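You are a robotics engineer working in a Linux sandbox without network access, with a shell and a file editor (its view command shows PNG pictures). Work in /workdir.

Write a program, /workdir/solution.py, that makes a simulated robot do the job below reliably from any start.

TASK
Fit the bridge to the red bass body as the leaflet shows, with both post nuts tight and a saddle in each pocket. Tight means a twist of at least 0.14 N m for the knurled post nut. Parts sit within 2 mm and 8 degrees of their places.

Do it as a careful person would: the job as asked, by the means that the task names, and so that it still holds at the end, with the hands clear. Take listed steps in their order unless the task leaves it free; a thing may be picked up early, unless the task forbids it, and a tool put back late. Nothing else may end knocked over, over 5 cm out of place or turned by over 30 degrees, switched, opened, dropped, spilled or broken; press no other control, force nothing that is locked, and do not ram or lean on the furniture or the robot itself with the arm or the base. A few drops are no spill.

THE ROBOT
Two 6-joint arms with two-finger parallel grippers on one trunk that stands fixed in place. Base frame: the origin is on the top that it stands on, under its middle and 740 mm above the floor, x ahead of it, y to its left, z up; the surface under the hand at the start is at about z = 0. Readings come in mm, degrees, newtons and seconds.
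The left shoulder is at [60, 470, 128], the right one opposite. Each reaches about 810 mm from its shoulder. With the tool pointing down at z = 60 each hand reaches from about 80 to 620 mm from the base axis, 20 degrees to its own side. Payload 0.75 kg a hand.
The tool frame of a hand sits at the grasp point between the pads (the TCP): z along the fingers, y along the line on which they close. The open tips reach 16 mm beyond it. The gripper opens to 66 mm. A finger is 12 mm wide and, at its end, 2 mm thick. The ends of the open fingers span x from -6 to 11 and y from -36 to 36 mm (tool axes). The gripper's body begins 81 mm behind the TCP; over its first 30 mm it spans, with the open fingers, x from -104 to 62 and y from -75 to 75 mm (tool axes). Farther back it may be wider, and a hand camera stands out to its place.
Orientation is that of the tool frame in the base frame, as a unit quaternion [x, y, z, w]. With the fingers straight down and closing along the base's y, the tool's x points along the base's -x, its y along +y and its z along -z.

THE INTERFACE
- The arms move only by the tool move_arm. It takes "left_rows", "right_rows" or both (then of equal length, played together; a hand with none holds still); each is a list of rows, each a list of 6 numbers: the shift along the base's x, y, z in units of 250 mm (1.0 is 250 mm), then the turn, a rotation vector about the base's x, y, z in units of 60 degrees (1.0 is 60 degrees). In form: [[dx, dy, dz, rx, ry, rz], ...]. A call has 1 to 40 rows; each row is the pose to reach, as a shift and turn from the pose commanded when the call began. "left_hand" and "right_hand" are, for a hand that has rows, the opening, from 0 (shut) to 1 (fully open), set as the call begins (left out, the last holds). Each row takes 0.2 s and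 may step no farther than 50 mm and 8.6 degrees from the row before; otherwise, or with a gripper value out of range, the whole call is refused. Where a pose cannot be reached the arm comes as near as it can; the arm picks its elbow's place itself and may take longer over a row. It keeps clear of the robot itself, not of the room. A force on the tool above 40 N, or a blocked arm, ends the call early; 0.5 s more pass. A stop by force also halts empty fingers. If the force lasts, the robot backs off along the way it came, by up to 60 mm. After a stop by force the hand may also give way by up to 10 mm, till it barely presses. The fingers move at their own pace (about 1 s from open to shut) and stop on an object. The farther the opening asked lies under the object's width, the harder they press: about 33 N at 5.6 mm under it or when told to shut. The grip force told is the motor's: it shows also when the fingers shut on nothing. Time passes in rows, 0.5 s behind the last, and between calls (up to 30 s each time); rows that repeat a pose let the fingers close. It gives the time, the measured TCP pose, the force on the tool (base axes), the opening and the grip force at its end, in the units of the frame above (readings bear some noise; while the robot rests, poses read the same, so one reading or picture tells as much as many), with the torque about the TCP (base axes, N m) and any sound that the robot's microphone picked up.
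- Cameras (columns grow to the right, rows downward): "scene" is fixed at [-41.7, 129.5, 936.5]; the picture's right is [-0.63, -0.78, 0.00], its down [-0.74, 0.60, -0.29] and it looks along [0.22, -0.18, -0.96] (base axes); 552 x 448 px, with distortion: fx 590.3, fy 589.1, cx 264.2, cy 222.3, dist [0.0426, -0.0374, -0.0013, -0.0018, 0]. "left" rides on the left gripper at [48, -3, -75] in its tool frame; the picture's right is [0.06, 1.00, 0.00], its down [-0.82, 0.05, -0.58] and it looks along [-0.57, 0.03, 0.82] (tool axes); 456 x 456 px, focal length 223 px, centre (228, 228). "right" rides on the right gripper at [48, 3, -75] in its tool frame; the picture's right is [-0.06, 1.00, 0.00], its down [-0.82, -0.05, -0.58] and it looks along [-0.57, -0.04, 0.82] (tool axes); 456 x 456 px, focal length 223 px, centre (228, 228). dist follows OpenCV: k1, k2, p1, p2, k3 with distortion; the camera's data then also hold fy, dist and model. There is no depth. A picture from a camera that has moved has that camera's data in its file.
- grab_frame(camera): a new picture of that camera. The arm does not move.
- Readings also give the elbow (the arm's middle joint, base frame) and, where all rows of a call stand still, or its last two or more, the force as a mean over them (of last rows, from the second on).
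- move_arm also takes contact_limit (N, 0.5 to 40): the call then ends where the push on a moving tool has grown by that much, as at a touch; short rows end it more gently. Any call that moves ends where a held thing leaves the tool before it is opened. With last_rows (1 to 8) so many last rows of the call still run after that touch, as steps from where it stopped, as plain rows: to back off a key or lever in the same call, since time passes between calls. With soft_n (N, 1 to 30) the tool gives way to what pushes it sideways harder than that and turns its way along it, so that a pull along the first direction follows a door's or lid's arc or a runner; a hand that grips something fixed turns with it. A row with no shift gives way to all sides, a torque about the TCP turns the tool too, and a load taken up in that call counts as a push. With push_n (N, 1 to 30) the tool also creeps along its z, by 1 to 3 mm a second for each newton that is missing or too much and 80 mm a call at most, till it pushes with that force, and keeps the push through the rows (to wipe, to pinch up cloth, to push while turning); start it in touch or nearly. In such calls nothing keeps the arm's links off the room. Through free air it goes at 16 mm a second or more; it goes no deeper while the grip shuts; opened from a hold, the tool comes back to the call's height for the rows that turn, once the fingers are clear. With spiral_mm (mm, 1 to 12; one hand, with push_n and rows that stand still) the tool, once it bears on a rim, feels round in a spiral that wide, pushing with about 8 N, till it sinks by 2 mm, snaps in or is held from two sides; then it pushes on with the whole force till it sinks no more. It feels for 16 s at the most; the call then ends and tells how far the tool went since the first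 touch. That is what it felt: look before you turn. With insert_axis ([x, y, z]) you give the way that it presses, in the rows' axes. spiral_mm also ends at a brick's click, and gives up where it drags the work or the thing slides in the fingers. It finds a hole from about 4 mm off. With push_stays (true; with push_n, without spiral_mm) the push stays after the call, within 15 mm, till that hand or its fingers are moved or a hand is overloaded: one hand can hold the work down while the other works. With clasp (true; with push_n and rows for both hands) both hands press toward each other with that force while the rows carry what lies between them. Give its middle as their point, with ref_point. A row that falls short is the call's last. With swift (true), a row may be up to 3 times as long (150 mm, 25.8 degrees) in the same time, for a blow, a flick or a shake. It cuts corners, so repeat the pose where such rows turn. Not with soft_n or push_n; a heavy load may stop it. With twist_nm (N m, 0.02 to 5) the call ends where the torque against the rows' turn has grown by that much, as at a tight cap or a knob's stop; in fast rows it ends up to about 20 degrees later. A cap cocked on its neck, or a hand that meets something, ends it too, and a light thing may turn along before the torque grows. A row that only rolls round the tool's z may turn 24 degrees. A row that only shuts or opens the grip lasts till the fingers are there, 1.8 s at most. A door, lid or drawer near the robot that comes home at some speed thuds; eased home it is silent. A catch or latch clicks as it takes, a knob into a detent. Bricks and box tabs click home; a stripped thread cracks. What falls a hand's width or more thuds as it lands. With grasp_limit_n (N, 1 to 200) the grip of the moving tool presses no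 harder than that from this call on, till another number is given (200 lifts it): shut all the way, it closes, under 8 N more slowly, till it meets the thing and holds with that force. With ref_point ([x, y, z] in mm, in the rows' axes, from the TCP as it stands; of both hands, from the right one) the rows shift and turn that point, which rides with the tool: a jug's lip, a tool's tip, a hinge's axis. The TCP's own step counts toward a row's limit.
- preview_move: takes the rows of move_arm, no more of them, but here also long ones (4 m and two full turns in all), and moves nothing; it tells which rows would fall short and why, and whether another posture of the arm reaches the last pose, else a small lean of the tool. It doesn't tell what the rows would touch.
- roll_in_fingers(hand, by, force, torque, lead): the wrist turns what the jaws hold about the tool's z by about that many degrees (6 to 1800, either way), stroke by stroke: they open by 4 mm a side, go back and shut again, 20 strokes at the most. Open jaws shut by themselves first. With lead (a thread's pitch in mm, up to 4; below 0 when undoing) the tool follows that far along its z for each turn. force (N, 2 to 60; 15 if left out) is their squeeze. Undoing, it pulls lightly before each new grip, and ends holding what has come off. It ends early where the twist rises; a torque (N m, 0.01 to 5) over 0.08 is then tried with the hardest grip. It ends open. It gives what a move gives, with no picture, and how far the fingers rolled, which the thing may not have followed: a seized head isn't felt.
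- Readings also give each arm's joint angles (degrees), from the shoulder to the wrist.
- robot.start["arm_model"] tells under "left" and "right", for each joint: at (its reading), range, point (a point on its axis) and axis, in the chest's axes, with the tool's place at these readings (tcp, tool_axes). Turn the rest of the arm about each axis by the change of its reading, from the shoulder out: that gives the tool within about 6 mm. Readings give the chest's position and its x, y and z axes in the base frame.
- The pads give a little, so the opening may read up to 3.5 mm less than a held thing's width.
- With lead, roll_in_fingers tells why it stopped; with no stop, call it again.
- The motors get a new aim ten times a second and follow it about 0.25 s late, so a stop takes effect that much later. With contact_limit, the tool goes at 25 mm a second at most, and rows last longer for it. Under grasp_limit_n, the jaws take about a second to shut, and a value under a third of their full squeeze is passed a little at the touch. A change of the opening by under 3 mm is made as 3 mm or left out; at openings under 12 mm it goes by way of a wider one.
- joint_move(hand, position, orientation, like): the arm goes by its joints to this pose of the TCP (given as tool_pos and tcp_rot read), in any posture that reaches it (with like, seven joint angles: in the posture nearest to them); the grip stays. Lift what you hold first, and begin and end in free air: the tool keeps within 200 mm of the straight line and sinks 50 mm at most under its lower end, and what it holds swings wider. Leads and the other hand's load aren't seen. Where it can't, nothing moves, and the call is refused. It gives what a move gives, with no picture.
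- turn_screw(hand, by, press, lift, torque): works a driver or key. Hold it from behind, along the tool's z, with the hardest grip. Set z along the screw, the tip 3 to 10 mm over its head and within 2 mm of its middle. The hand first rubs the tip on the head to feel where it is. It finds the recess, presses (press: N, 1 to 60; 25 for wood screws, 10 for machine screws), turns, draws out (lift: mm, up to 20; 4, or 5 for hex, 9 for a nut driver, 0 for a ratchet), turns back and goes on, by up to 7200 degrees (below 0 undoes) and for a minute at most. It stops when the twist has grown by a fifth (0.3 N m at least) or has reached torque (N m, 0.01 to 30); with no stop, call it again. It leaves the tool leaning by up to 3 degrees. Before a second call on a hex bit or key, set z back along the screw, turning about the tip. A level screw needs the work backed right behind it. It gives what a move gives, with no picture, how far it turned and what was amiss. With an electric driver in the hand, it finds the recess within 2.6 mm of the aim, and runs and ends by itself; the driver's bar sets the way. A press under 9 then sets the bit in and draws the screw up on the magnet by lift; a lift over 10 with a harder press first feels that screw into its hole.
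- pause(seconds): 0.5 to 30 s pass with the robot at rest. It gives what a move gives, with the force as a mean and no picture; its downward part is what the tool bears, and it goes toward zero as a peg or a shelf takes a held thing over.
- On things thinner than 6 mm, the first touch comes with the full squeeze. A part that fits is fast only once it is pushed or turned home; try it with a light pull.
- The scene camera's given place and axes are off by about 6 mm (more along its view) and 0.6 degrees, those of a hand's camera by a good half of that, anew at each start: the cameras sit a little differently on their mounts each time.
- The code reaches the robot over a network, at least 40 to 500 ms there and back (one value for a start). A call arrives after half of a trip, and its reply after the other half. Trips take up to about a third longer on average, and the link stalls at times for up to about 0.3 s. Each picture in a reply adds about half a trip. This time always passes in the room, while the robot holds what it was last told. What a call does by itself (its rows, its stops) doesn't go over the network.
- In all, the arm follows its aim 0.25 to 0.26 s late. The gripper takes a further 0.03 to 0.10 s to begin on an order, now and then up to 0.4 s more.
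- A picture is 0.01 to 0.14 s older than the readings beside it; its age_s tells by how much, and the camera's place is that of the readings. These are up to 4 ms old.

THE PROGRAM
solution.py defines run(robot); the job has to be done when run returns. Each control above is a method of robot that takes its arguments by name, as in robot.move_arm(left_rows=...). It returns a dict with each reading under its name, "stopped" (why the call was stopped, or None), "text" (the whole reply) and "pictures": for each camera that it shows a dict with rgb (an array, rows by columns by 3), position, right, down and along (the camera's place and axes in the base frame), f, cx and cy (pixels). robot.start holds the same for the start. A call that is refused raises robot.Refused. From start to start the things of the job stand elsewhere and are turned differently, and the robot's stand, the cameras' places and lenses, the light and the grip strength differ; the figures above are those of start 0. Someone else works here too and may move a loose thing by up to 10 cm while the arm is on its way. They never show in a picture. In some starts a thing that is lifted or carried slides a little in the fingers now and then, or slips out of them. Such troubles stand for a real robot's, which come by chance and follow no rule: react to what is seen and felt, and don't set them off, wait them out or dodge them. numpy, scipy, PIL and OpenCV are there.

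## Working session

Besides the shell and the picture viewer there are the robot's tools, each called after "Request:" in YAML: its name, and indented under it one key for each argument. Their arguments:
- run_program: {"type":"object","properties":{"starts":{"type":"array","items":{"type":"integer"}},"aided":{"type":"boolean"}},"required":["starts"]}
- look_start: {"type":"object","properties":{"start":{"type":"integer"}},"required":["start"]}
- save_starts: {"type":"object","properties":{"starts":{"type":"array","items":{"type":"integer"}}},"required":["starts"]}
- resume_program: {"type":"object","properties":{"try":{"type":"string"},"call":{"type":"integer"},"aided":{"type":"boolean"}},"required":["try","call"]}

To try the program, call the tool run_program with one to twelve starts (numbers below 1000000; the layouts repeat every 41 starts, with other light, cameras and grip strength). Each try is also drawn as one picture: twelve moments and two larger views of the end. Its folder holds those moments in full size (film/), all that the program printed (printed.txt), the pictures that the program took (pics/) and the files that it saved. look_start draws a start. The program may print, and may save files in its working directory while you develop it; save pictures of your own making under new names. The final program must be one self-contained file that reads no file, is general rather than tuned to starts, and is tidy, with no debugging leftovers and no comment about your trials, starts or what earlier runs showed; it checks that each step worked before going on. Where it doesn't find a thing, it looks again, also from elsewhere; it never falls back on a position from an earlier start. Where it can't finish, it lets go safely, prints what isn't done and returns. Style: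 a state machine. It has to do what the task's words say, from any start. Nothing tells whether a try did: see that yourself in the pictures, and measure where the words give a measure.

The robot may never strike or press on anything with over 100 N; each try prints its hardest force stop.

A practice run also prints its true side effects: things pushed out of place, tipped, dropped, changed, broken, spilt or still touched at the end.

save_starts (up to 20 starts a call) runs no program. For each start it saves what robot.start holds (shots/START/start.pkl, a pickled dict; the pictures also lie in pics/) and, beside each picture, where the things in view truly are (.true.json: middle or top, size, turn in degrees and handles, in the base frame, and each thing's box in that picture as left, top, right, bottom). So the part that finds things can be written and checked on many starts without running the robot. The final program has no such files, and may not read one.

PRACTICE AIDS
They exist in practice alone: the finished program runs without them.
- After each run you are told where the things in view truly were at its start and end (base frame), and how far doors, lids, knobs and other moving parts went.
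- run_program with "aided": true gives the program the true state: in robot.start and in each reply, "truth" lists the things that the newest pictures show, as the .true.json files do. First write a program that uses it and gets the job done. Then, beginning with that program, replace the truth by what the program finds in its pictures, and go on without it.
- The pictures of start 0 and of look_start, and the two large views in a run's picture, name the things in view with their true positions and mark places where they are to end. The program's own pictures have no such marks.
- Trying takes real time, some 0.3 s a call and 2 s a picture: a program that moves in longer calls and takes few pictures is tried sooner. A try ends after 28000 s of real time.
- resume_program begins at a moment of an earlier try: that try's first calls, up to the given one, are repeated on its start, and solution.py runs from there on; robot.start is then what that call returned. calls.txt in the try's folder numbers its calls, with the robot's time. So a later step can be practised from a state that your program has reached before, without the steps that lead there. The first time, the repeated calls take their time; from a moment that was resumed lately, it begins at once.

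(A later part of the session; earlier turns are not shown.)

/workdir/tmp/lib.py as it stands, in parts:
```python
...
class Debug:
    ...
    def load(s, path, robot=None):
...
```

Request:
run_program:
  starts: [1,3,5,6,8,11,12,15,16,18,24,50]
  aided: true

```text
start 1: the program ran to its end; ended at 1133 s after 367 calls; force stops 0; side effects: none; picture: runs/045_start1/film.png
truly, at the start (base frame, mm): bridge bar middle [300.0, -111.0, 5.0], turned -93.0 degrees; brass saddle middle [160.0, -127.0, 8.0], turned 94.0 degrees; brass saddle middle [317.0, -68.0, 8.0], turned -100.0 degrees; brass saddle middle [457.0, -12.0, 8.0], turned 179.0 degrees; brass saddle middle [147.0, -74.0, 8.0], turned -48.0 degrees; knurled post nut middle [289.0, -1.0, 5.0], turned 169.0 degrees; knurled post nut middle [344.0, 14.0, 5.0], turned -170.0 degrees; red bass body middle [333.0, -374.0, 32.0], turned -90.0 degrees; alnico bar middle [308.0, 485.0, 18.0], turned -90.0 degrees; brass base plate middle [233.0, 485.0, 26.0], turned -90.0 degrees; bridge leaflet middle [592.0, -230.0, 133.0], turned -90.0 degrees; pickup leaflet middle [592.0, 300.0, 133.0], turned -90.0 degrees; wound coil middle [378.0, 110.0, 6.0], turned -93.0 degrees; wound coil middle [318.0, 110.0, 6.0], turned -88.0 degrees
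truly, at the end (base frame, mm): bridge bar middle [327.0, -241.0, 52.0], turned -89.0 degrees; brass saddle middle [317.0, -240.0, 60.0], turned 91.0 degrees; brass saddle middle [355.0, -243.0, 60.0], turned -89.0 degrees; brass saddle middle [298.0, -238.0, 60.0], turned 91.0 degrees; brass saddle middle [336.0, -241.0, 60.0], turned -89.0 degrees; knurled post nut middle [276.0, -242.0, 62.0], turned -57.0 degrees; knurled post nut middle [376.0, -240.0, 62.0], turned 30.0 degrees; red bass body middle [329.0, -375.0, 32.0], turned -89.0 degrees; alnico bar middle [308.0, 485.0, 18.0], turned -90.0 degrees; brass base plate middle [233.0, 485.0, 26.0], turned -90.0 degrees; pickup leaflet middle [592.0, 300.0, 133.0], turned -90.0 degrees; pole piece middle [251.0, 161.0, 19.0], turned 90.0 degrees; bridge leaflet middle [592.0, -230.0, 133.0], turned -90.0 degrees; pole piece middle [215.0, 161.0, 19.0], turned 90.0 degrees; pole piece middle [251.0, 127.0, 19.0], turned 90.0 degrees; pole piece middle [215.0, 127.0, 19.0], turned 90.0 degrees
calls 367 real s 1049 cpu 30

start 3: the program ran to its end; ended at 1228 s after 389 calls; force stops 0; side effects: none; picture: runs/045_start3/film.png
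truly, at the start (base frame, mm): bridge bar middle [367.0, -84.0, 5.0], turned -112.0 degrees; brass saddle middle [217.0, 0.0, 8.0], turned 34.0 degrees; brass saddle middle [460.0, -111.0, 8.0], turned -110.0 degrees; brass saddle middle [472.0, -37.0, 8.0], turned 79.0 degrees; brass saddle middle [173.0, -174.0, 8.0], turned -31.0 degrees; knurled post nut middle [103.0, -78.0, 5.0], turned -93.0 degrees; knurled post nut middle [479.0, 7.0, 5.0], turned -99.0 degrees; red bass body middle [383.0, -374.0, 32.0], turned -90.0 degrees; pole piece middle [301.0, 59.0, 19.0], turned 90.0 degrees; pole piece middle [265.0, 59.0, 19.0], turned 90.0 degrees; pole piece middle [301.0, 93.0, 19.0], turned 90.0 degrees; pole piece middle [265.0, 93.0, 19.0], turned 90.0 degrees; pole piece middle [301.0, 127.0, 19.0], turned 90.0 degrees; pole piece middle [265.0, 127.0, 19.0], turned 90.0 degrees; wound coil middle [368.0, 110.0, 6.0], turned -88.0 degrees; pole piece middle [301.0, 161.0, 19.0], turned 90.0 degrees
truly, at the end (base frame, mm): bridge bar middle [378.0, -241.0, 52.0], turned -89.0 degrees; brass saddle middle [388.0, -242.0, 60.0], turned 91.0 degrees; brass saddle middle [369.0, -240.0, 60.0], turned -90.0 degrees; brass saddle middle [349.0, -238.0, 60.0], turned -90.0 degrees; brass saddle middle [407.0, -243.0, 60.0], turned -87.0 degrees; knurled post nut middle [428.0, -240.0, 62.0], turned 76.0 degrees; knurled post nut middle [328.0, -241.0, 62.0], turned 20.0 degrees; red bass body middle [380.0, -375.0, 32.0], turned -89.0 degrees; pole piece middle [301.0, 161.0, 19.0], turned 90.0 degrees; pole piece middle [265.0, 161.0, 19.0], turned 90.0 degrees; pole piece middle [301.0, 127.0, 19.0], turned 90.0 degrees; pickup leaflet middle [642.0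, 300.0, 133.0], turned -90.0 degrees; pole piece middle [265.0, 127.0, 19.0], turned 90.0 degrees; wound coil middle [368.0, 110.0, 6.0], turned -88.0 degrees; pole piece middle [301.0, 93.0, 19.0], turned 90.0 degrees; pole piece middle [265.0, 93.0, 19.0], turned 90.0 degrees
calls 389 real s 1083 cpu 34

start 5: the program ran to its end; ended at 1562 s after 428 calls; force stops 0; side effects: none; picture: runs/045_start5/film.png
truly, at the start (base frame, mm): bridge bar middle [125.0, 24.0, 5.0], turned -75.0 degrees; brass saddle middle [424.0, 49.0, 8.0], turned 139.0 degrees; brass saddle middle [517.0, 152.0, 8.0], turned 48.0 degrees; brass saddle middle [168.0, -154.0, 8.0], turned -94.0 degrees; brass saddle middle [464.0, 17.0, 8.0], turned -56.0 degrees; knurled post nut middle [337.0, 12.0, 5.0], turned 136.0 degrees; knurled post nut middle [247.0, 73.0, 5.0], turned 81.0 degrees; red bass body middle [383.0, -274.0, 32.0], turned -90.0 degrees; pole piece middle [265.0, 159.0, 19.0], turned 90.0 degrees; pole piece middle [301.0, 159.0, 19.0], turned 90.0 degrees; pole piece middle [265.0, 193.0, 19.0], turned 90.0 degrees; pole piece middle [301.0, 193.0, 19.0], turned 90.0 degrees; pole piece middle [265.0, 227.0, 19.0], turned 90.0 degrees; pole piece middle [301.0, 227.0, 19.0], turned 90.0 degrees; pole piece middle [265.0, 261.0, 19.0], turned 90.0 degrees; pole piece middle [301.0, 261.0, 19.0], turned 90.0 degrees
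truly, at the end (base frame, mm): bridge bar middle [377.0, -140.0, 52.0], turned -89.0 degrees; brass saddle middle [386.0, -141.0, 60.0], turned 91.0 degrees; brass saddle middle [368.0, -139.0, 60.0], turned 91.0 degrees; brass saddle middle [405.0, -143.0, 60.0], turned -89.0 degrees; brass saddle middle [349.0, -138.0, 60.0], turned -89.0 degrees; knurled post nut middle [327.0, -142.0, 62.0], turned -49.0 degrees; knurled post nut middle [427.0, -140.0, 62.0], turned -92.0 degrees; pole piece middle [301.0, 261.0, 19.0], turned 90.0 degrees; pole piece middle [265.0, 261.0, 19.0], turned 90.0 degrees; red bass body middle [379.0, -275.0, 32.0], turned -89.0 degrees; pole piece middle [301.0, 227.0, 19.0], turned 90.0 degrees; pole piece middle [265.0, 227.0, 19.0], turned 90.0 degrees; pole piece middle [301.0, 193.0, 19.0], turned 90.0 degrees; pole piece middle [265.0, 193.0, 19.0], turned 90.0 degrees; wound coil middle [368.0, 210.0, 6.0], turned -88.0 degrees; wound coil middle [428.0, 210.0, 6.0], turned -93.0 degrees
calls 428 real s 1313 cpu 39

start 6: the program ran to its end; ended at 1606 s after 460 calls; force stops 0; side effects: none; picture: runs/045_start6/film.png
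truly, at the start (base frame, mm): bridge bar middle [354.0, -20.0, 5.0], turned -97.0 degrees; brass saddle middle [304.0, -74.0, 8.0], turned 59.0 degrees; brass saddle middle [402.0, 71.0, 8.0], turned 169.0 degrees; brass saddle middle [114.0, -94.0, 8.0], turned 86.0 degrees; knurled post nut middle [449.0, 45.0, 5.0], turned 28.0 degrees; knurled post nut middle [237.0, 44.0, 5.0], turned -28.0 degrees; pole piece middle [251.0, 109.0, 19.0], turned 90.0 degrees; pole piece middle [251.0, 143.0, 19.0], turned 90.0 degrees; wound coil middle [378.0, 160.0, 6.0], turned -93.0 degrees; wound coil middle [318.0, 160.0, 6.0], turned -88.0 degrees; pole piece middle [215.0, 109.0, 19.0], turned 90.0 degrees; pole piece middle [215.0, 143.0, 19.0], turned 90.0 degrees; pole piece middle [251.0, 177.0, 19.0], turned 90.0 degrees; red bass body middle [333.0, -324.0, 32.0], turned -90.0 degrees; pole piece middle [215.0, 177.0, 19.0], turned 90.0 degrees; pole piece middle [251.0, 211.0, 19.0], turned 90.0 degrees
truly, at the end (base frame, mm): bridge bar middle [329.0, -191.0, 52.0], turned -89.0 degrees; brass saddle middle [320.0, -190.0, 60.0], turned -90.0 degrees; brass saddle middle [300.0, -188.0, 60.0], turned -90.0 degrees; brass saddle middle [339.0, -192.0, 60.0], turned 91.0 degrees; brass saddle middle [358.0, -193.0, 60.0], turned 90.0 degrees; knurled post nut middle [279.0, -192.0, 62.0], turned -138.0 degrees; knurled post nut middle [379.0, -190.0, 62.0], turned -178.0 degrees; red bass body middle [331.0, -325.0, 32.0], turned -89.0 degrees; pole piece middle [251.0, 211.0, 19.0], turned 90.0 degrees; pickup leaflet middle [592.0, 350.0, 133.0], turned -90.0 degrees; pole piece middle [215.0, 211.0, 19.0], turned 90.0 degrees; pole piece middle [251.0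, 177.0, 19.0], turned 90.0 degrees; pole piece middle [215.0, 177.0, 19.0], turned 90.0 degrees; wound coil middle [318.0, 160.0, 6.0], turned -88.0 degrees; wound coil middle [378.0, 160.0, 6.0], turned -93.0 degrees; pole piece middle [251.0, 143.0, 19.0], turned 90.0 degrees
Setback: the saddle does not stay put
calls 460 real s 1267 cpu 49

start 8: the program ran to its end; ended at 1456 s after 434 calls; force stops 0; side effects: none; picture: runs/045_start8/film.png
truly, at the start (base frame, mm): bridge bar middle [468.0, -19.0, 5.0], turned -86.0 degrees; brass saddle middle [296.0, -28.0, 8.0], turned -119.0 degrees; brass saddle middle [329.0, 88.0, 8.0], turned 162.0 degrees; brass saddle middle [100.0, -144.0, 8.0], turned -147.0 degrees; brass saddle middle [200.0, 4.0, 8.0], turned 155.0 degrees; knurled post nut middle [401.0, 69.0, 5.0], turned 80.0 degrees; knurled post nut middle [373.0, 5.0, 5.0], turned -52.0 degrees; pole piece middle [301.0, 159.0, 19.0], turned 90.0 degrees; pole piece middle [265.0, 159.0, 19.0], turned 90.0 degrees; pole piece middle [301.0, 193.0, 19.0], turned 90.0 degrees; pole piece middle [265.0, 193.0, 19.0], turned 90.0 degrees; pole piece middle [301.0, 227.0, 19.0], turned 90.0 degrees; wound coil middle [368.0, 210.0, 6.0], turned -88.0 degrees; pole piece middle [265.0, 227.0, 19.0], turned 90.0 degrees; wound coil middle [428.0, 210.0, 6.0], turned -93.0 degrees; pole piece middle [301.0, 261.0, 19.0], turned 90.0 degrees
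truly, at the end (base frame, mm): bridge bar middle [381.0, -139.0, 52.0], turned -90.0 degrees; brass saddle middle [372.0, -138.0, 60.0], turned 90.0 degrees; brass saddle middle [352.0, -137.0, 60.0], turned 90.0 degrees; brass saddle middle [409.0, -142.0, 60.0], turned -90.0 degrees; brass saddle middle [390.0, -140.0, 60.0], turned 90.0 degrees; knurled post nut middle [331.0, -140.0, 62.0], turned -96.0 degrees; knurled post nut middle [431.0, -140.0, 62.0], turned 158.0 degrees; red bass body middle [381.0, -274.0, 32.0], turned -90.0 degrees; pole piece middle [301.0, 193.0, 19.0], turned 90.0 degrees; wound coil middle [368.0, 210.0, 6.0], turned -88.0 degrees; wound coil middle [428.0, 210.0, 6.0], turned -93.0 degrees; pole piece middle [301.0, 159.0, 19.0], turned 90.0 degrees; pole piece middle [265.0, 159.0, 19.0], turned 90.0 degrees; bridge leaflet middle [650.0, -213.0, 133.0], turned -91.0 degrees
calls 434 real s 1240 cpu 40

start 11: the program ran to its end; ended at 1243 s after 396 calls; force stops 0; side effects: none; picture: runs/045_start11/film.png
truly, at the start (base frame, mm): bridge bar middle [416.0, -43.0, 5.0], turned -65.0 degrees; brass saddle middle [262.0, -157.0, 8.0], turned 152.0 degrees; brass saddle middle [142.0, -80.0, 8.0], turned -100.0 degrees; brass saddle middle [305.0, -133.0, 8.0], turned 51.0 degrees; brass saddle middle [460.0, -119.0, 8.0], turned -173.0 degrees; knurled post nut middle [340.0, -173.0, 5.0], turned -79.0 degrees; knurled post nut middle [226.0, -142.0, 5.0], turned 92.0 degrees; red bass body middle [333.0, -424.0, 32.0], turned -90.0 degrees; alnico bar middle [308.0, 435.0, 18.0], turned -90.0 degrees; brass base plate middle [233.0, 435.0, 26.0], turned -90.0 degrees; bridge leaflet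 middle [592.0, -280.0, 133.0], turned -90.0 degrees; pickup leaflet middle [592.0, 250.0, 133.0], turned -90.0 degrees
truly, at the end (base frame, mm): bridge bar middle [327.0, -291.0, 52.0], turned 91.0 degrees; brass saddle middle [317.0, -290.0, 60.0], turned 91.0 degrees; brass saddle middle [355.0, -293.0, 60.0], turned -89.0 degrees; brass saddle middle [336.0, -291.0, 60.0], turned 91.0 degrees; brass saddle middle [298.0, -288.0, 60.0], turned 91.0 degrees; knurled post nut middle [277.0, -292.0, 62.0], turned 31.0 degrees; knurled post nut middle [377.0, -290.0, 62.0], turned -91.0 degrees; red bass body middle [329.0, -425.0, 32.0], turned -89.0 degrees; alnico bar middle [308.0, 435.0, 18.0], turned -90.0 degrees; brass base plate middle [233.0, 435.0, 26.0], turned -90.0 degrees; bridge leaflet middle [592.0, -280.0, 133.0], turned -90.0 degrees; pickup leaflet middle [592.0, 250.0, 133.0], turned -90.0 degrees; wound coil middle [318.0, 60.0, 6.0], turned -88.0 degrees; wound coil middle [378.0, 60.0, 6.0], turned -93.0 degrees
Setback: the right arm: stopped in row 7 (right hand): the held thing left the tool; the commanded pose is now
calls 396 real s 1131 cpu 26

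start 12: the program ran to its end; ended at 1964 s after 666 calls; force stops 0; side effects: none; picture: runs/045_start12/film.png
truly, at the start (base frame, mm): bridge bar middle [427.0, 81.0, 5.0], turned -108.0 degrees; brass saddle middle [96.0, 177.0, 8.0], turned 82.0 degrees; brass saddle middle [392.0, 149.0, 8.0], turned 44.0 degrees; brass saddle middle [269.0, 147.0, 8.0], turned -25.0 degrees; brass saddle middle [320.0, 74.0, 8.0], turned 134.0 degrees; knurled post nut middle [156.0, -13.0, 5.0], turned 164.0 degrees; knurled post nut middle [270.0, 47.0, 5.0], turned 38.0 degrees; pole piece middle [301.0, 209.0, 19.0], turned 90.0 degrees; pole piece middle [301.0, 243.0, 19.0], turned 90.0 degrees; wound coil middle [368.0, 260.0, 6.0], turned -88.0 degrees; red bass body middle [383.0, -224.0, 32.0], turned -90.0 degrees; pole piece middle [301.0, 277.0, 19.0], turned 90.0 degrees; pole piece middle [265.0, 209.0, 19.0], turned 90.0 degrees; pole piece middle [265.0, 243.0, 19.0], turned 90.0 degrees; wound coil middle [428.0, 260.0, 6.0], turned -93.0 degrees; pole piece middle [265.0, 277.0, 19.0], turned 90.0 degrees
truly, at the end (base frame, mm): bridge bar middle [374.0, -93.0, 52.0], turned -89.0 degrees; brass saddle middle [346.0, -91.0, 60.0], turned 91.0 degrees; brass saddle middle [403.0, -95.0, 60.0], turned 92.0 degrees; brass saddle middle [365.0, -92.0, 60.0], turned -88.0 degrees; brass saddle middle [384.0, -94.0, 60.0], turned 91.0 degrees; knurled post nut middle [425.0, -91.0, 62.0], turned 11.0 degrees; knurled post nut middle [325.0, -94.0, 62.0], turned -95.0 degrees; pole piece middle [301.0, 311.0, 19.0], turned 90.0 degrees; pole piece middle [265.0, 311.0, 19.0], turned 90.0 degrees; pole piece middle [301.0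, 277.0, 19.0], turned 90.0 degrees; pole piece middle [265.0, 277.0, 19.0], turned 90.0 degrees; pole piece middle [301.0, 243.0, 19.0], turned 90.0 degrees; pole piece middle [265.0, 243.0, 19.0], turned 90.0 degrees; wound coil middle [368.0, 260.0, 6.0], turned -88.0 degrees; pole piece middle [301.0, 209.0, 19.0], turned 90.0 degrees; wound coil middle [428.0, 260.0, 6.0], turned -93.0 degrees
Setback: the saddle is not as it was
calls 666 real s 1715 cpu 49

start 15: the program ran to its end; ended at 1478 s after 426 calls; force stops 0; side effects: none; picture: runs/045_start15/film.png
truly, at the start (base frame, mm): bridge bar middle [363.0, 24.0, 5.0], turned -87.0 degrees; brass saddle middle [306.0, 70.0, 8.0], turned -99.0 degrees; brass saddle middle [438.0, 142.0, 8.0], turned -101.0 degrees; brass saddle middle [125.0, 111.0, 8.0], turned 42.0 degrees; brass saddle middle [27.0, -195.0, 8.0], turned -123.0 degrees; knurled post nut middle [263.0, -3.0, 5.0], turned -5.0 degrees; knurled post nut middle [253.0, 38.0, 5.0], turned 127.0 degrees; red bass body middle [283.0, -274.0, 32.0], turned -90.0 degrees; bridge leaflet middle [545.0, -138.0, 133.0], turned -91.0 degrees; wound coil middle [328.0, 210.0, 6.0], turned -93.0 degrees; pole piece middle [201.0, 159.0, 19.0], turned 90.0 degrees; wound coil middle [268.0, 210.0, 6.0], turned -88.0 degrees; pole piece middle [201.0, 193.0, 19.0], turned 90.0 degrees; pole piece middle [165.0, 159.0, 19.0], turned 90.0 degrees; pole piece middle [201.0, 227.0, 19.0], turned 90.0 degrees; pole piece middle [165.0, 193.0, 19.0], turned 90.0 degrees
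truly, at the end (base frame, mm): bridge bar middle [279.0, -140.0, 52.0], turned -89.0 degrees; brass saddle middle [308.0, -143.0, 60.0], turned -89.0 degrees; brass saddle middle [269.0, -139.0, 60.0], turned -89.0 degrees; brass saddle middle [289.0, -141.0, 60.0], turned 91.0 degrees; brass saddle middle [251.0, -138.0, 60.0], turned -89.0 degrees; knurled post nut middle [229.0, -141.0, 62.0], turned 10.0 degrees; knurled post nut middle [329.0, -140.0, 62.0], turned -21.0 degrees; pickup leaflet middle [542.0, 400.0, 133.0], turned -90.0 degrees; red bass body middle [281.0, -275.0, 32.0], turned -89.0 degrees; pole piece middle [201.0, 261.0, 19.0], turned 90.0 degrees; alnico bar middle [258.0, 585.0, 18.0], turned -90.0 degrees; wound coil middle [328.0, 210.0, 6.0], turned -93.0 degrees; pole piece middle [165.0, 261.0, 19.0], turned 90.0 degrees; pole piece middle [201.0, 227.0, 19.0], turned 90.0 degrees; wound coil middle [268.0, 210.0, 6.0], turned -88.0 degrees; brass base plate middle [183.0, 585.0, 26.0], turned -90.0 degrees
calls 426 real s 1311 cpu 40

start 16: the program ran to its end; ended at 1615 s after 518 calls; force stops 0; side effects: none; picture: runs/045_start16/film.png
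truly, at the start (base frame, mm): bridge bar middle [449.0, 89.0, 5.0], turned 49.0 degrees; brass saddle middle [225.0, 39.0, 8.0], turned -47.0 degrees; brass saddle middle [166.0, 24.0, 8.0], turned 180.0 degrees; brass saddle middle [533.0, 198.0, 8.0], turned 152.0 degrees; brass saddle middle [149.0, 211.0, 8.0], turned 89.0 degrees; knurled post nut middle [307.0, 111.0, 5.0], turned 158.0 degrees; knurled post nut middle [322.0, 23.0, 5.0], turned 77.0 degrees; pole piece middle [301.0, 209.0, 19.0], turned 90.0 degrees; pole piece middle [301.0, 243.0, 19.0], turned 90.0 degrees; red bass body middle [383.0, -224.0, 32.0], turned -90.0 degrees; wound coil middle [368.0, 260.0, 6.0], turned -88.0 degrees; pole piece middle [301.0, 277.0, 19.0], turned 90.0 degrees; pole piece middle [265.0, 209.0, 19.0], turned 90.0 degrees; wound coil middle [428.0, 260.0, 6.0], turned -93.0 degrees; pole piece middle [265.0, 243.0, 19.0], turned 90.0 degrees; pole piece middle [301.0, 311.0, 19.0], turned 90.0 degrees
truly, at the end (base frame, mm): bridge bar middle [380.0, -90.0, 52.0], turned 90.0 degrees; brass saddle middle [389.0, -91.0, 60.0], turned -89.0 degrees; brass saddle middle [408.0, -92.0, 60.0], turned 90.0 degrees; brass saddle middle [351.0, -87.0, 60.0], turned 90.0 degrees; brass saddle middle [370.0, -89.0, 60.0], turned 89.0 degrees; knurled post nut middle [330.0, -91.0, 62.0], turned 26.0 degrees; knurled post nut middle [430.0, -90.0, 62.0], turned -38.0 degrees; pole piece middle [301.0, 311.0, 19.0], turned 90.0 degrees; pole piece middle [265.0, 311.0, 19.0], turned 90.0 degrees; pole piece middle [301.0, 277.0, 19.0], turned 90.0 degrees; pole piece middle [265.0, 277.0, 19.0], turned 90.0 degrees; pole piece middle [301.0, 243.0, 19.0], turned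 90.0 degrees; wound coil middle [368.0, 260.0, 6.0], turned -88.0 degrees; pole piece middle [265.0, 243.0, 19.0], turned 90.0 degrees; wound coil middle [428.0, 260.0, 6.0], turned -93.0 degrees; pole piece middle [301.0, 209.0, 19.0], turned 90.0 degrees
calls 518 real s 1396 cpu 45

start 18: the program ran to its end; ended at 1498 s after 444 calls; force stops 0; side effects: none; picture: runs/045_start18/film.png
truly, at the start (base frame, mm): bridge bar middle [288.0, -94.0, 5.0], turned -62.0 degrees; brass saddle middle [55.0, -186.0, 8.0], turned -27.0 degrees; brass saddle middle [232.0, -178.0, 8.0], turned 63.0 degrees; brass saddle middle [436.0, -166.0, 8.0], turned -17.0 degrees; brass saddle middle [496.0, -26.0, 8.0], turned -101.0 degrees; knurled post nut middle [457.0, 46.0, 5.0], turned -86.0 degrees; knurled post nut middle [421.0, 18.0, 5.0], turned -86.0 degrees; red bass body middle [333.0, -424.0, 32.0], turned -90.0 degrees; alnico bar middle [308.0, 435.0, 18.0], turned -90.0 degrees; brass base plate middle [233.0, 435.0, 26.0], turned -90.0 degrees; bridge leaflet middle [600.0, -271.0, 133.0], turned -91.0 degrees; pickup leaflet middle [592.0, 250.0, 133.0], turned -90.0 degrees; pole piece middle [251.0, 9.0, 19.0], turned 90.0 degrees; pole piece middle [215.0, 9.0, 19.0], turned 90.0 degrees
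truly, at the end (base frame, mm): bridge bar middle [332.0, -287.0, 52.0], turned -90.0 degrees; brass saddle middle [304.0, -284.0, 60.0], turned -89.0 degrees; brass saddle middle [342.0, -288.0, 60.0], turned -90.0 degrees; brass saddle middle [361.0, -290.0, 60.0], turned 90.0 degrees; brass saddle middle [323.0, -286.0, 60.0], turned 91.0 degrees; knurled post nut middle [282.0, -287.0, 62.0], turned -77.0 degrees; knurled post nut middle [382.0, -287.0, 62.0], turned 110.0 degrees; red bass body middle [332.0, -421.0, 32.0], turned -90.0 degrees; alnico bar middle [308.0, 435.0, 18.0], turned -90.0 degrees; brass base plate middle [233.0, 435.0, 26.0], turned -90.0 degrees; bridge leaflet middle [600.0, -271.0, 133.0], turned -91.0 degrees; pickup leaflet middle [592.0, 250.0, 133.0], turned -90.0 degrees; pole piece middle [251.0, 111.0, 19.0], turned 90.0 degrees; pole piece middle [215.0, 111.0, 19.0], turned 90.0 degrees; pole piece middle [251.0, 77.0, 19.0], turned 90.0 degrees; pole piece middle [215.0, 77.0, 19.0], turned 90.0 degrees
Setback: the nut is not as it was
calls 444 real s 1267 cpu 48

start 24: the program ran to its end; ended at 2441 s after 826 calls; force stops 0; side effects: none; picture: runs/045_start24/film.png
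truly, at the start (base frame, mm): bridge bar middle [354.0, -111.0, 5.0], turned -83.0 degrees; brass saddle middle [462.0, -21.0, 8.0], turned -124.0 degrees; brass saddle middle [514.0, -2.0, 8.0], turned -8.0 degrees; brass saddle middle [184.0, -44.0, 8.0], turned 82.0 degrees; brass saddle middle [167.0, -112.0, 8.0], turned 117.0 degrees; knurled post nut middle [397.0, -39.0, 5.0], turned 143.0 degrees; knurled post nut middle [453.0, 32.0, 5.0], turned 100.0 degrees; pole piece middle [301.0, 59.0, 19.0], turned 90.0 degrees; pole piece middle [301.0, 93.0, 19.0], turned 90.0 degrees; pole piece middle [301.0, 127.0, 19.0], turned 90.0 degrees; pole piece middle [265.0, 59.0, 19.0], turned 90.0 degrees; pole piece middle [265.0, 93.0, 19.0], turned 90.0 degrees; wound coil middle [368.0, 110.0, 6.0], turned -88.0 degrees; pole piece middle [265.0, 127.0, 19.0], turned 90.0 degrees; pole piece middle [301.0, 161.0, 19.0], turned 90.0 degrees; wound coil middle [428.0, 110.0, 6.0], turned -93.0 degrees
truly, at the end (base frame, mm): bridge bar middle [378.0, -241.0, 52.0], turned -89.0 degrees; brass saddle middle [368.0, -240.0, 60.0], turned 91.0 degrees; brass saddle middle [349.0, -238.0, 60.0], turned 90.0 degrees; brass saddle middle [406.0, -243.0, 60.0], turned 91.0 degrees; brass saddle middle [387.0, -241.0, 60.0], turned 90.0 degrees; knurled post nut middle [428.0, -240.0, 62.0], turned -96.0 degrees; knurled post nut middle [328.0, -242.0, 62.0], turned 178.0 degrees; red bass body middle [380.0, -375.0, 32.0], turned -89.0 degrees; brass base plate middle [283.0, 485.0, 26.0], turned -90.0 degrees; alnico bar middle [358.0, 485.0, 18.0], turned -90.0 degrees; pole piece middle [301.0, 161.0, 19.0], turned 90.0 degrees; pole piece middle [265.0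, 161.0, 19.0], turned 90.0 degrees; pole piece middle [301.0, 127.0, 19.0], turned 90.0 degrees; pole piece middle [265.0, 127.0, 19.0], turned 90.0 degrees; pickup leaflet middle [642.0, 300.0, 133.0], turned -90.0 degrees; wound coil middle [368.0, 110.0, 6.0], turned -88.0 degrees
Setback: the nut is not as it was
Setback: the right arm: stopped in row 8 (right hand): the held thing left the tool; the commanded pose is now
Setback: the nut is upside down
Setback: the right arm: stopped in row 9 (right hand): the held thing left the tool; the commanded pose is now
Setback: the right arm: stopped in row 10 (right hand): the held thing left the tool; the commanded pose is no
Setback: a pose is out of reach
Setback: a pose is out of reach
calls 826 real s 2056 cpu 88

start 50: the program ran to its end; ended at 1609 s after 523 calls; force stops 0; side effects: none; picture: runs/045_start50/film.png
truly, at the start (base frame, mm): bridge bar middle [73.0, 153.0, 5.0], turned -46.0 degrees; brass saddle middle [408.0, 171.0, 8.0], turned 7.0 degrees; brass saddle middle [305.0, 135.0, 8.0], turned 37.0 degrees; brass saddle middle [435.0, 227.0, 8.0], turned -67.0 degrees; brass saddle middle [369.0, 150.0, 8.0], turned 44.0 degrees; knurled post nut middle [154.0, 35.0, 5.0], turned 147.0 degrees; knurled post nut middle [205.0, 206.0, 5.0], turned 78.0 degrees; red bass body middle [383.0, -124.0, 32.0], turned -90.0 degrees; pole piece middle [301.0, 309.0, 19.0], turned 90.0 degrees; pole piece middle [265.0, 309.0, 19.0], turned 90.0 degrees; pole piece middle [301.0, 343.0, 19.0], turned 90.0 degrees; pole piece middle [265.0, 343.0, 19.0], turned 90.0 degrees; pole piece middle [301.0, 377.0, 19.0], turned 90.0 degrees; pole piece middle [265.0, 377.0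, 19.0], turned 90.0 degrees; pole piece middle [301.0, 411.0, 19.0], turned 90.0 degrees; pole piece middle [265.0, 411.0, 19.0], turned 90.0 degrees
truly, at the end (base frame, mm): bridge bar middle [382.0, 11.0, 52.0], turned -90.0 degrees; brass saddle middle [391.0, 10.0, 60.0], turned 90.0 degrees; brass saddle middle [353.0, 14.0, 60.0], turned 90.0 degrees; brass saddle middle [410.0, 9.0, 60.0], turned -90.0 degrees; brass saddle middle [372.0, 12.0, 60.0], turned 91.0 degrees; knurled post nut middle [331.0, 10.0, 62.0], turned -86.0 degrees; knurled post nut middle [431.0, 11.0, 62.0], turned 177.0 degrees; pole piece middle [301.0, 411.0, 19.0], turned 90.0 degrees; pole piece middle [301.0, 377.0, 19.0], turned 90.0 degrees; pole piece middle [301.0, 343.0, 19.0], turned 90.0 degrees; pole piece middle [265.0, 411.0, 19.0], turned 90.0 degrees; pole piece middle [265.0, 377.0, 19.0], turned 90.0 degrees; pole piece middle [265.0, 343.0, 19.0], turned 90.0 degrees; pole piece middle [301.0, 309.0, 19.0], turned 90.0 degrees; wound coil middle [368.0, 360.0, 6.0], turned -88.0 degrees; pole piece middle [265.0, 309.0, 19.0], turned 90.0 degrees
calls 523 real s 1455 cpu 24
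```

```bash
cd /workdir; cat dev/sum.sh; dev/sum.sh 045_start6 045_start12 045_start24 | cut -c1-2500; for d in runs/045_*; do echo $d $(grep -h " tight " $d/trace.txt | sed 's/.*\] \(\[[^]]*\]\) \([0-9.]*\).*/\1 \2N/' | tr '\n' ' '); done
```

```text
#!/bin/bash
# sum.sh RUN...: states and events in short
for r in "$@"; do echo "=== $r"; python3 - $r <<'P'
import sys,re
out=[];prev=None;cnt=0
for l in open('/workdir/runs/%s/trace.txt'%sys.argv[1]):
    m=re.match(r'#(\d+) == (\w+) ?(\d*)',l)
    if m:
        if m.group(2) in('choose','recover') or m.group(2)==prev=='screw': continue
        prev=m.group(2); out.append('%s%s@%s'%(m.group(2),m.group(3),m.group(1)) if prev not in('grasp','inspect') else prev[0])
    elif l.startswith(('Setback','Not ','DROP','Traceback','calls')) or 'Error' in l:
        if 'injected' not in l: out.append('\n ['+re.sub(r' from .*| \(right hand.*| \(left hand.*','',l.strip().replace('Setback: ',''))[:90]+']')
print(' '.join(out))
P
done
=== 045_start6
survey@0 approach0@38 g fit_bar0@48 i approach1@61 g start_nut1@74 screw1@86 tighten1@137 approach2@169 g set_down2@182 approach2@188 g start_nut2@202 screw2@215 tighten2@259 approach3@288 g fit_saddle3@297 i approach4@307 
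 [the saddle does not stay put] approach4@326 g set_down4@336 approach4@344 g fit_saddle4@355 i approach5@366 g set_down5@379 approach5@385 g set_down5@397 approach5@403 g fit_saddle5@414 i examine6@424 approach6@431 g fit_saddle6@444 i review@455 finish6@459 
 [calls 460 real s 1267 cpu 49]
=== 045_start12
survey@0 approach0@38 g set_down0@48 approach0@54 g fit_bar0@66 i approach1@79 g start_nut1@89 screw1@102 tighten1@147 tighten1@180 tighten1@211 tighten1@241 approach2@278 g start_nut2@287 screw2@299 tighten2@345 tighten2@383 tighten2@416 tighten2@453 approach3@490 
 [the saddle is not as it was] approach3@495 g set_down3@506 approach3@512 g fit_saddle3@523 i approach4@534 g set_down4@546 approach4@552 g fit_saddle4@564 i approach5@577 g set_down5@590 approach5@596 g fit_saddle5@607 i approach6@618 g set_down6@628 approach6@634 g fit_saddle6@649 i review@661 finish6@665 
 [calls 666 real s 1715 cpu 49]
=== 045_start24
survey@0 approach0@30 g fit_bar0@41 i approach1@54 
 [the nut is not as it was] retrace1@58 approach1@60 g set_down1@71 approach1@77 g start_nut1@89 screw1@101 tighten1@146 tighten1@179 tighten1@216 tighten1@254 
 [Not sure: the fingers slip on a nut at 0.13 N m.] approach2@293 g set_down2@305 approach2@312 g 
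 [the right arm: stopped in row 8] retrace2@326 examine2@328 approach2@335 g start_nut2@344 
 [the nut is upside down] set_down2@360 examine2@366 approach2@373 g 
 [the right arm: stopped in row 9] retrace2@384 examine2@386 approach2@393 g start_nut2@404 screw2@416 tighten2@458 tighten2@495 tighten2@532 tighten2@569 approach3@604 g fit_saddle3@614 i approach4@624 g fit_saddle4@635 i approach5@646 g set_down5@658 approach5@664 g fit_saddle5@676 
 [the right arm: stopped in row 10] retrace5@680 examine5@684 approach5@691 
 [a pose is out of reach] examine5@693 approach5@700 
 [a pose is out of reach] examine5@702 pluck5@709 set_down5@715 examine5@721 approach5@728 g set_down5@739 examine5@745 approach5@753 g fit_saddle5@762 i approach6@772 g set_down6@784 examine6@792 approach6@800 g fit_saddle6@811 i review@821 finish6@825 
 [calls 826 real s 2056 cpu 88]
runs/045_start1 [0.25] 0.1N [0.3] 0.0N
runs/045_start11 [0.3] 0.1N [0.18] 0.1N [0.18 0.19] 0.0N
runs/045_start12 [0.18] 0.1N [0.18 0.15] 0.0N [0.18 0.15 0.16] 0.0N [0.18 0.15 0.16 0.15] 0.0N [0.16] 0.0N [0.16 0.12] 0.0N [0.16 0.12 0.16] 0.2N [0.16 0.12 0.16 0.15] 0.0N
runs/045_start15 [0.25] 0.1N [0.24] 0.0N
runs/045_start16 [0.21] 0.1N [0.17] 0.0N [0.17 0.17] 0.1N [0.17 0.17 0.2 ] 0.1N
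runs/045_start18 [0.22] 0.2N [0.23] 0.0N
runs/045_start24 [0.12] 0.0N [0.12 0.1 ] 0.1N [0.12 0.1 0.13] 0.0N [0.12 0.1 0.13 0.1 ] 0.0N [0.13] 0.0N [0.13 0.13] 0.2N [0.13 0.13 0.14] 0.1N [0.13 0.13 0.14 0.15] 0.1N
runs/045_start3 [0.24] 0.0N [0.22] 0.0N
runs/045_start5 [0.22] 0.0N [0.23] 0.0N
runs/045_start50 [0.07] 0.0N [0.07 0.05] 0.0N [0.07 0.05 0.18] 0.0N [0.17] 0.1N [0.17 0.17] 0.0N [0.17 0.17 0.2 ] 0.0N
runs/045_start6 [0.22] 0.0N [0.3] 0.1N
runs/045_start8 [0.23] 0.1N [0.22] 0.1N
```

```bash
cd /workdir; grep -h " tight \|centre" runs/045_start24/trace.txt | cut -c1-330 | sed -n '5,14p'; python3 - <<'E'
import pickle,glob,re,numpy as np
for d in sorted(glob.glob('runs/04[045]_*')):
    try: L=pickle.load(open(d+'/log.pkl','rb'))[1]
    except Exception: continue
    out=[]
    for l in open(d+'/trace.txt'):
        m=re.match(r'#(\d+) tight (\S+) \[([^\]]*)\]? ?',l)
        if m:
            n=int(m.group(1)); k=L[n-2]; side='left' if 'left_rows' in k[1] else 'right'
            tw=np.array(m.group(3).split(),float)
            out.append('%.2f/%.0fN/w%.1f'%(np.convolve(tw,np.ones(3)/3,'valid').max(),k[2][side+'_gripper_force'],k[2][side+'_width']))
    print(d[5:],' '.join(out))
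E
```

```text
#135 centre [ 0.57 -0.09  0.08  0.01  0.02  0.17] ('TRUE', [433.0, -239.0, 63.0], 59.0, 0)
#143 centre [ 0.12 -0.54 -0.19  0.16  0.1  -0.27] ('TRUE', [432.0, -239.0, 62.0], 90.0, 0)
#150 centre [-0.83 -0.02 -0.88  0.08 -0.11  0.11] ('TRUE', [432.0, -239.0, 62.0], -93.0, 0)
#179 tight 0.036 [0.11 0.07 0.1  0.03 0.01 0.05 0.07 0.09 0.15 0.08 0.13 0.07 0.07 0.05 0.   0.04 0.07 0.1  0.14 0.1 ] [0.12] 0.0 ('TRUE', [432.0, -239.0, 62.0], -94.0, 0)
#183 centre [-0.06  0.03 -0.61  0.24  0.03  0.12] ('TRUE', [432.0, -239.0, 62.0], -94.0, 0)
#216 tight 0.044 [ 0.13  0.11  0.07 -0.    0.03  0.03  0.06  0.1   0.1   0.07  0.09  0.06  0.04  0.06  0.02 -0.01  0.08  0.06  0.11  0.11  0.07  0.08  0.05  0.05] [0.12 0.1 ] 0.1 ('TRUE', [432.0, -239.0, 62.0], -95.0, 0)
#221 centre [0.42 0.15 0.09 0.21 0.27 0.09] ('TRUE', [432.0, -239.0, 62.0], -95.0, 0)
#254 tight 0.021 [ 0.09  0.06  0.09  0.06  0.02  0.02  0.07  0.07  0.13  0.13  0.15  0.07  0.08  0.06  0.03 -0.01  0.03  0.09  0.1   0.12  0.08  0.09  0.07  0.08] [0.12 0.1  0.13] 0.0 ('TRUE', [432.0, -239.0, 62.0], -96.0, 0)
#259 centre [ 0.42 -0.12  0.81 -0.11  0.14  0.1 ] ('TRUE', [432.0, -239.0, 62.0], -96.0, 0)
#292 tight 0.05 [ 0.12  0.05  0.06 -0.01  0.03  0.03 -0.01  0.02  0.07  0.09  0.13  0.09  0.08  0.04  0.02  0.01 -0.02  0.04  0.09  0.09  0.09  0.07  0.04  0.05] [0.12 0.1  0.13 0.1 ] 0.0 ('TRUE', [432.0, -239.0, 62.0], -98.0, 0)
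040_start10 0.26/33N/w16.5 0.24/34N/w16.8
040_start17 0.14/33N/w16.6 0.16/33N/w16.9 0.15/33N/w16.6 0.15/33N/w16.9 0.27/33N/w16.6
040_start21 0.18/28N/w16.6 0.31/28N/w16.8
040_start28 0.07/22N/w16.7 0.18/23N/w17.1 0.16/22N/w16.7 0.17/22N/w16.7 0.14/22N/w16.7 0.13/22N/w17.1 0.14/22N/w16.7 0.16/22N/w17.1 0.18/22N/w10.8
040_start34 0.23/26N/w16.6 0.25/26N/w16.6
040_start7 0.21/33N/w16.7 0.29/33N/w16.7
044_start10 0.23/33N/w16.5 0.24/33N/w16.8
044_start17 0.16/33N/w16.9 0.16/33N/w16.9 0.15/34N/w16.6 0.17/33N/w16.6 0.28/33N/w16.6
044_start28 0.05/22N/w16.7 0.16/22N/w17.1 0.15/22N/w17.1 0.18/22N/w17.1 0.16/22N/w16.7 0.18/22N/w17.1 0.16/22N/w17.1 0.19/22N/w16.1
044_start9 0.21/33N/w16.8 0.21/33N/w16.5
045_start1 0.26/33N/w16.5 0.30/33N/w16.8
045_start11 0.30/33N/w16.5 0.18/33N/w16.6 0.19/33N/w16.6
045_start12 0.18/22N/w16.9 0.15/22N/w16.7 0.16/22N/w16.7 0.15/22N/w17.1 0.16/22N/w16.7 0.12/22N/w17.1 0.17/22N/w16.7 0.15/22N/w16.7
045_start15 0.25/33N/w16.8 0.24/33N/w16.6
045_start16 0.21/33N/w16.7 0.17/33N/w16.5 0.17/33N/w16.8 0.20/33N/w16.8
045_start18 0.21/27N/w16.6 0.23/28N/w17.0
045_start24 0.12/21N/w16.9 0.10/21N/w16.9 0.14/21N/w16.9 0.10/21N/w16.9 0.13/21N/w16.9 0.14/21N/w16.9 0.14/21N/w16.9 0.15/21N/w16.6
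045_start3 0.24/33N/w16.6 0.21/33N/w16.6
045_start5 0.22/31N/w16.8 0.24/31N/w16.8
045_start50 0.08/22N/w17.1 0.05/22N/w17.1 0.18/22N/w16.8 0.17/22N/w16.8 0.17/21N/w17.1 0.20/22N/w16.8
045_start6 0.22/33N/w16.6 0.30/33N/w16.8
045_start8 0.23/33N/w16.6 0.22/33N/w16.6
```

```bash
cd /workdir; ls; ls dev; grep -l roll_in_fingers dev/*.py runs/*/calls.txt 2>/dev/null | head -20; ls *.md notes* 2>/dev/null
```

```text
__pycache__
build.sh
dev
pics
runs
shots
solution.py
src
start0
tmp
a10.py
a2.py
a3.py
a4.py
a5.py
a6.py
a7.py
a8.py
a9.py
base0.py
bodytest.py
common.py
dither2.py
e1.py
e2.py
e3.py
e4.py
e5.py
ed.py
ev.sh
fault.py
g1.py
g2.py
g3.py
kin.py
landstat.py
mont.py
off.py
outline.py
pic.py
plot.py
run.py
sadset.py
sum.sh
vis0.py
x1.py
x2.py
x3.py
x4.py
x5.py
x6.py
x7.py
x8.py
x9.py
dev/x3.py
dev/x7.py
dev/x8.py
runs/013_start0/calls.txt
runs/023_start23/calls.txt
runs/034_start21/calls.txt
runs/034_start34/calls.txt
```

```bash
cd /workdir; python3 - <<'E'
import pickle,glob,re,numpy as np
for d in sorted(glob.glob('runs/04[045]_*')):
    t=open(d+'/trace.txt').read(); t=re.sub(r'\n +(?=[-\d])',' ',t); out=[]; last=None; prev=False
    for l in t.split('\n'):
        m=re.match(r"#\d+ centre .*'TRUE', \[.*?\], (\S+),",l)
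        if m: last=float(m.group(1))
        if '== start_nut' in l: out.append('|')
        m=re.match(r"#(\d+) tight (\S+) \[([^\]]*)\].*'TRUE', \[.*?\], (\S+),",l)
        if m:
            tw=np.array(m.group(3).split(),float)
            out.append('%.2f(m%.2f):%+d'%(np.convolve(tw,np.ones(3)/3,'valid').max(),tw[-10:].mean(),-((float(m.group(4))-last+180)%360-180)))
    print(d[5:],re.sub(r'(\| )+','| ',' '.join(out)))
E
grep -n -i "roll_in" runs/034_start21/trace.txt runs/034_start34/trace.txt runs/023_start23/printed.txt runs/013_start0/printed.txt 2>/dev/null | cut -c1-330 | head -14; cat dev/x8.py | head -40
```

```text
040_start10 | 0.26(m0.16):+3 | 0.24(m0.13):+8
040_start17 | 0.14(m0.08):+3 0.16(m0.09):+2 0.15(m0.08):+2 0.15(m0.09):+2 | 0.27(m0.18):+2
040_start21 | 0.18(m0.11):+2 | 0.31(m0.24):+3
040_start28 | 0.07(m0.05):+65 0.18(m0.11):+5 0.16(m0.09):+1 0.17(m0.10):+1 0.14(m0.11):+1 | 0.13(m0.10):+2 0.14(m0.09):+2 0.16(m0.11):+1 0.18(m0.00):+3
040_start34 | 0.23(m0.16):+2 | 0.25(m0.18):+8
040_start7 | 0.21(m0.16):+13 | 0.29(m0.22):+11
044_start10 | 0.23(m0.17):+1 | 0.24(m0.15):+3
044_start17 | 0.16(m0.10):+2 0.16(m0.09):+2 0.15(m0.08):+2 0.17(m0.08):+2 | 0.28(m0.15):+2
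044_start28 | 0.05(m0.03):+79 0.16(m0.11):+2 0.15(m0.09):+1 0.18(m0.12):+2 0.16(m0.12):+1 | 0.18(m0.10):+2 0.16(m0.09):+1 0.19(m0.07):+2
044_start9 | 0.21(m0.14):+6
045_start1 | 0.26(m0.16):+2 | 0.30(m0.23):+9
045_start11 | 0.30(m0.21):+2 | 0.18(m0.13):+6 0.19(m0.12):+3
045_start12 | 0.18(m0.12):+4 0.15(m0.11):+1 0.16(m0.11):+1 0.15(m0.08):+1 | 0.16(m0.09):+1 0.12(m0.08):+2 0.17(m0.09):+1 0.15(m0.10):+1
045_start15 | 0.25(m0.17):+2 | 0.24(m0.17):+6
045_start16 | 0.21(m0.14):+2 | 0.17(m0.08):+9 0.17(m0.11):+1 0.20(m0.12):+2
045_start18 | 0.21(m0.12):+1 | 0.23(m0.13):+2
045_start24 | 0.12(m0.08):+1 0.10(m0.06):+1 0.14(m0.07):+1 0.10(m0.05):+2 | 0.13(m0.07):+2 0.14(m0.06):+1 0.14(m0.08):+1 0.15(m0.10):+1
045_start3 | 0.24(m0.15):+3 | 0.21(m0.13):+7
045_start5 | 0.22(m0.16):+9 | 0.24(m0.20):+6
045_start50 | 0.08(m0.05):+78 0.05(m0.04):+71 0.18(m0.14):+3 | 0.17(m0.12):+1 0.17(m0.11):+2 0.20(m0.13):+1
045_start6 | 0.22(m0.15):+2 | 0.30(m0.25):+14
045_start8 | 0.23(m0.18):+9 | 0.22(m0.16):+7
runs/034_start21/trace.txt:198:   #623 roll_in_fingers {'hand': 'right', 'by': 200, 'force': 60, 'torque': 0.17, 'lead': 1.0} stopped: the twist at the wrist rose to the torque asked for | 
runs/034_start21/trace.txt:200:   #625 roll_in_fingers {'hand': 'right', 'by': 200, 'force': 60, 'torque': 0.3, 'lead': 1.0} stopped: the grip shut on nothing | 
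runs/034_start34/trace.txt:172:   #437 roll_in_fingers {'hand': 'right', 'by': 200, 'force': 60, 'torque': 0.17, 'lead': 1.0} stopped: the twist at the wrist rose to the torque asked for | 
runs/034_start34/trace.txt:174:   #439 roll_in_fingers {'hand': 'right', 'by': 200, 'force': 60, 'torque': 0.3, 'lead': 1.0} stopped: None | 
runs/023_start23/printed.txt:94:   #313 roll_in_fingers {'hand': 'right', 'by': 90, 'lead': 1.0, 'torque': 0.18} stopped: the twist at the wrist rose to the torque asked for | fingers rolled: 76.0 strokes: 2 stopped: the twist at the wrist rose to the torque asked for
runs/013_start0/printed.txt:46:   #126 roll_in_fingers {'hand': 'right', 'by': 360, 'lead': 1.0, 'force': 15, 'torque': 0.06} stopped: the twist at the wrist rose to the torque asked for | fingers rolled: 105.0 strokes: 4 stopped: the twist at the wrist rose to the torque asked for
runs/013_start0/printed.txt:49:   #128 roll_in_fingers {'hand': 'right', 'by': 720, 'lead': 1.0, 'force': 15, 'torque': 0.06} stopped: None | fingers rolled: 433.0 strokes: 8
class Exp(Job):
    def tighten(job):
        arm, robot = job.fitter, job.robot
        def yaw():
            T = [t for t in robot.grab_frame(camera=arm.side)['truth'] if 'nut' in t['name']]
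            return min(T, key=lambda t: norm(np.array(t['centre']) - arm.tool[:3, 3]))['yaw']
        def twist(): return -arm.chain(arm.joints)[0][:3, 2] @ arm.reply[arm.side + '_wrist_torque']
        def series(name, step, n, every=1):
            out = []
            for i in range(n):
                arm.roll(arm.rolled + step, 1.5); t = twist()
                out.append((arm.clockwise * arm.joints[5], t, arm.opening, yaw() if i % every == 0 else np.nan))
            print('X', name, ' '.join('%.1f/%.2f/%.1f/%.0f' % o for o in out))
        job.get_round_nut(-100, 2.2, 2.2); print('X yaw', yaw())
        series('free', 3, 10, 99)
        arm.set_fingers(0); print('X grip', arm.reply[arm.side + '_gripper_force'], yaw())
        series('on', 3, 16, 2)
        series('back', -3, 30, 2)
        series('on', 2, 50, 2)
        for step in (4, 10, 20):
            job.open_fingers(); job.get_round_nut(-160, 2.2, 2.2); arm.set_fingers(0)
            st = arm.roll(160, step); print('X sweep', step, st, yaw(), twist())
        job.open_fingers(); job.get_round_nut(0, 2.2, 2.2)
        series('free', -3, 8, 99)
        arm.set_fingers(0)
        series('back', -3, 24, 2)
        series('on', 3, 30, 3)
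        job.open_fingers(); job.get_round_nut(0, 2.2, 2.2)
        for tq in (0.17, 0.3):
            r = arm.take(robot.roll_in_fingers(hand=arm.side, by=200, force=60, torque=tq, lead=1.0))
            print('X roll', tq, [l for l in r['text'].split('\n') if not l.startswith(('left_', 'right_', 'chest', 'clock'))], yaw())
        return None
def run(robot):
    import traceback, contextlib
    robot = DBG.begin(robot); out = open('trace.txt', 'w', 1)
    with contextlib.redirect_stdout(out):
        try: Exp(robot).run()
        except Exception: traceback.print_exc(file=out)
        DBG.end()
    print('done')
```

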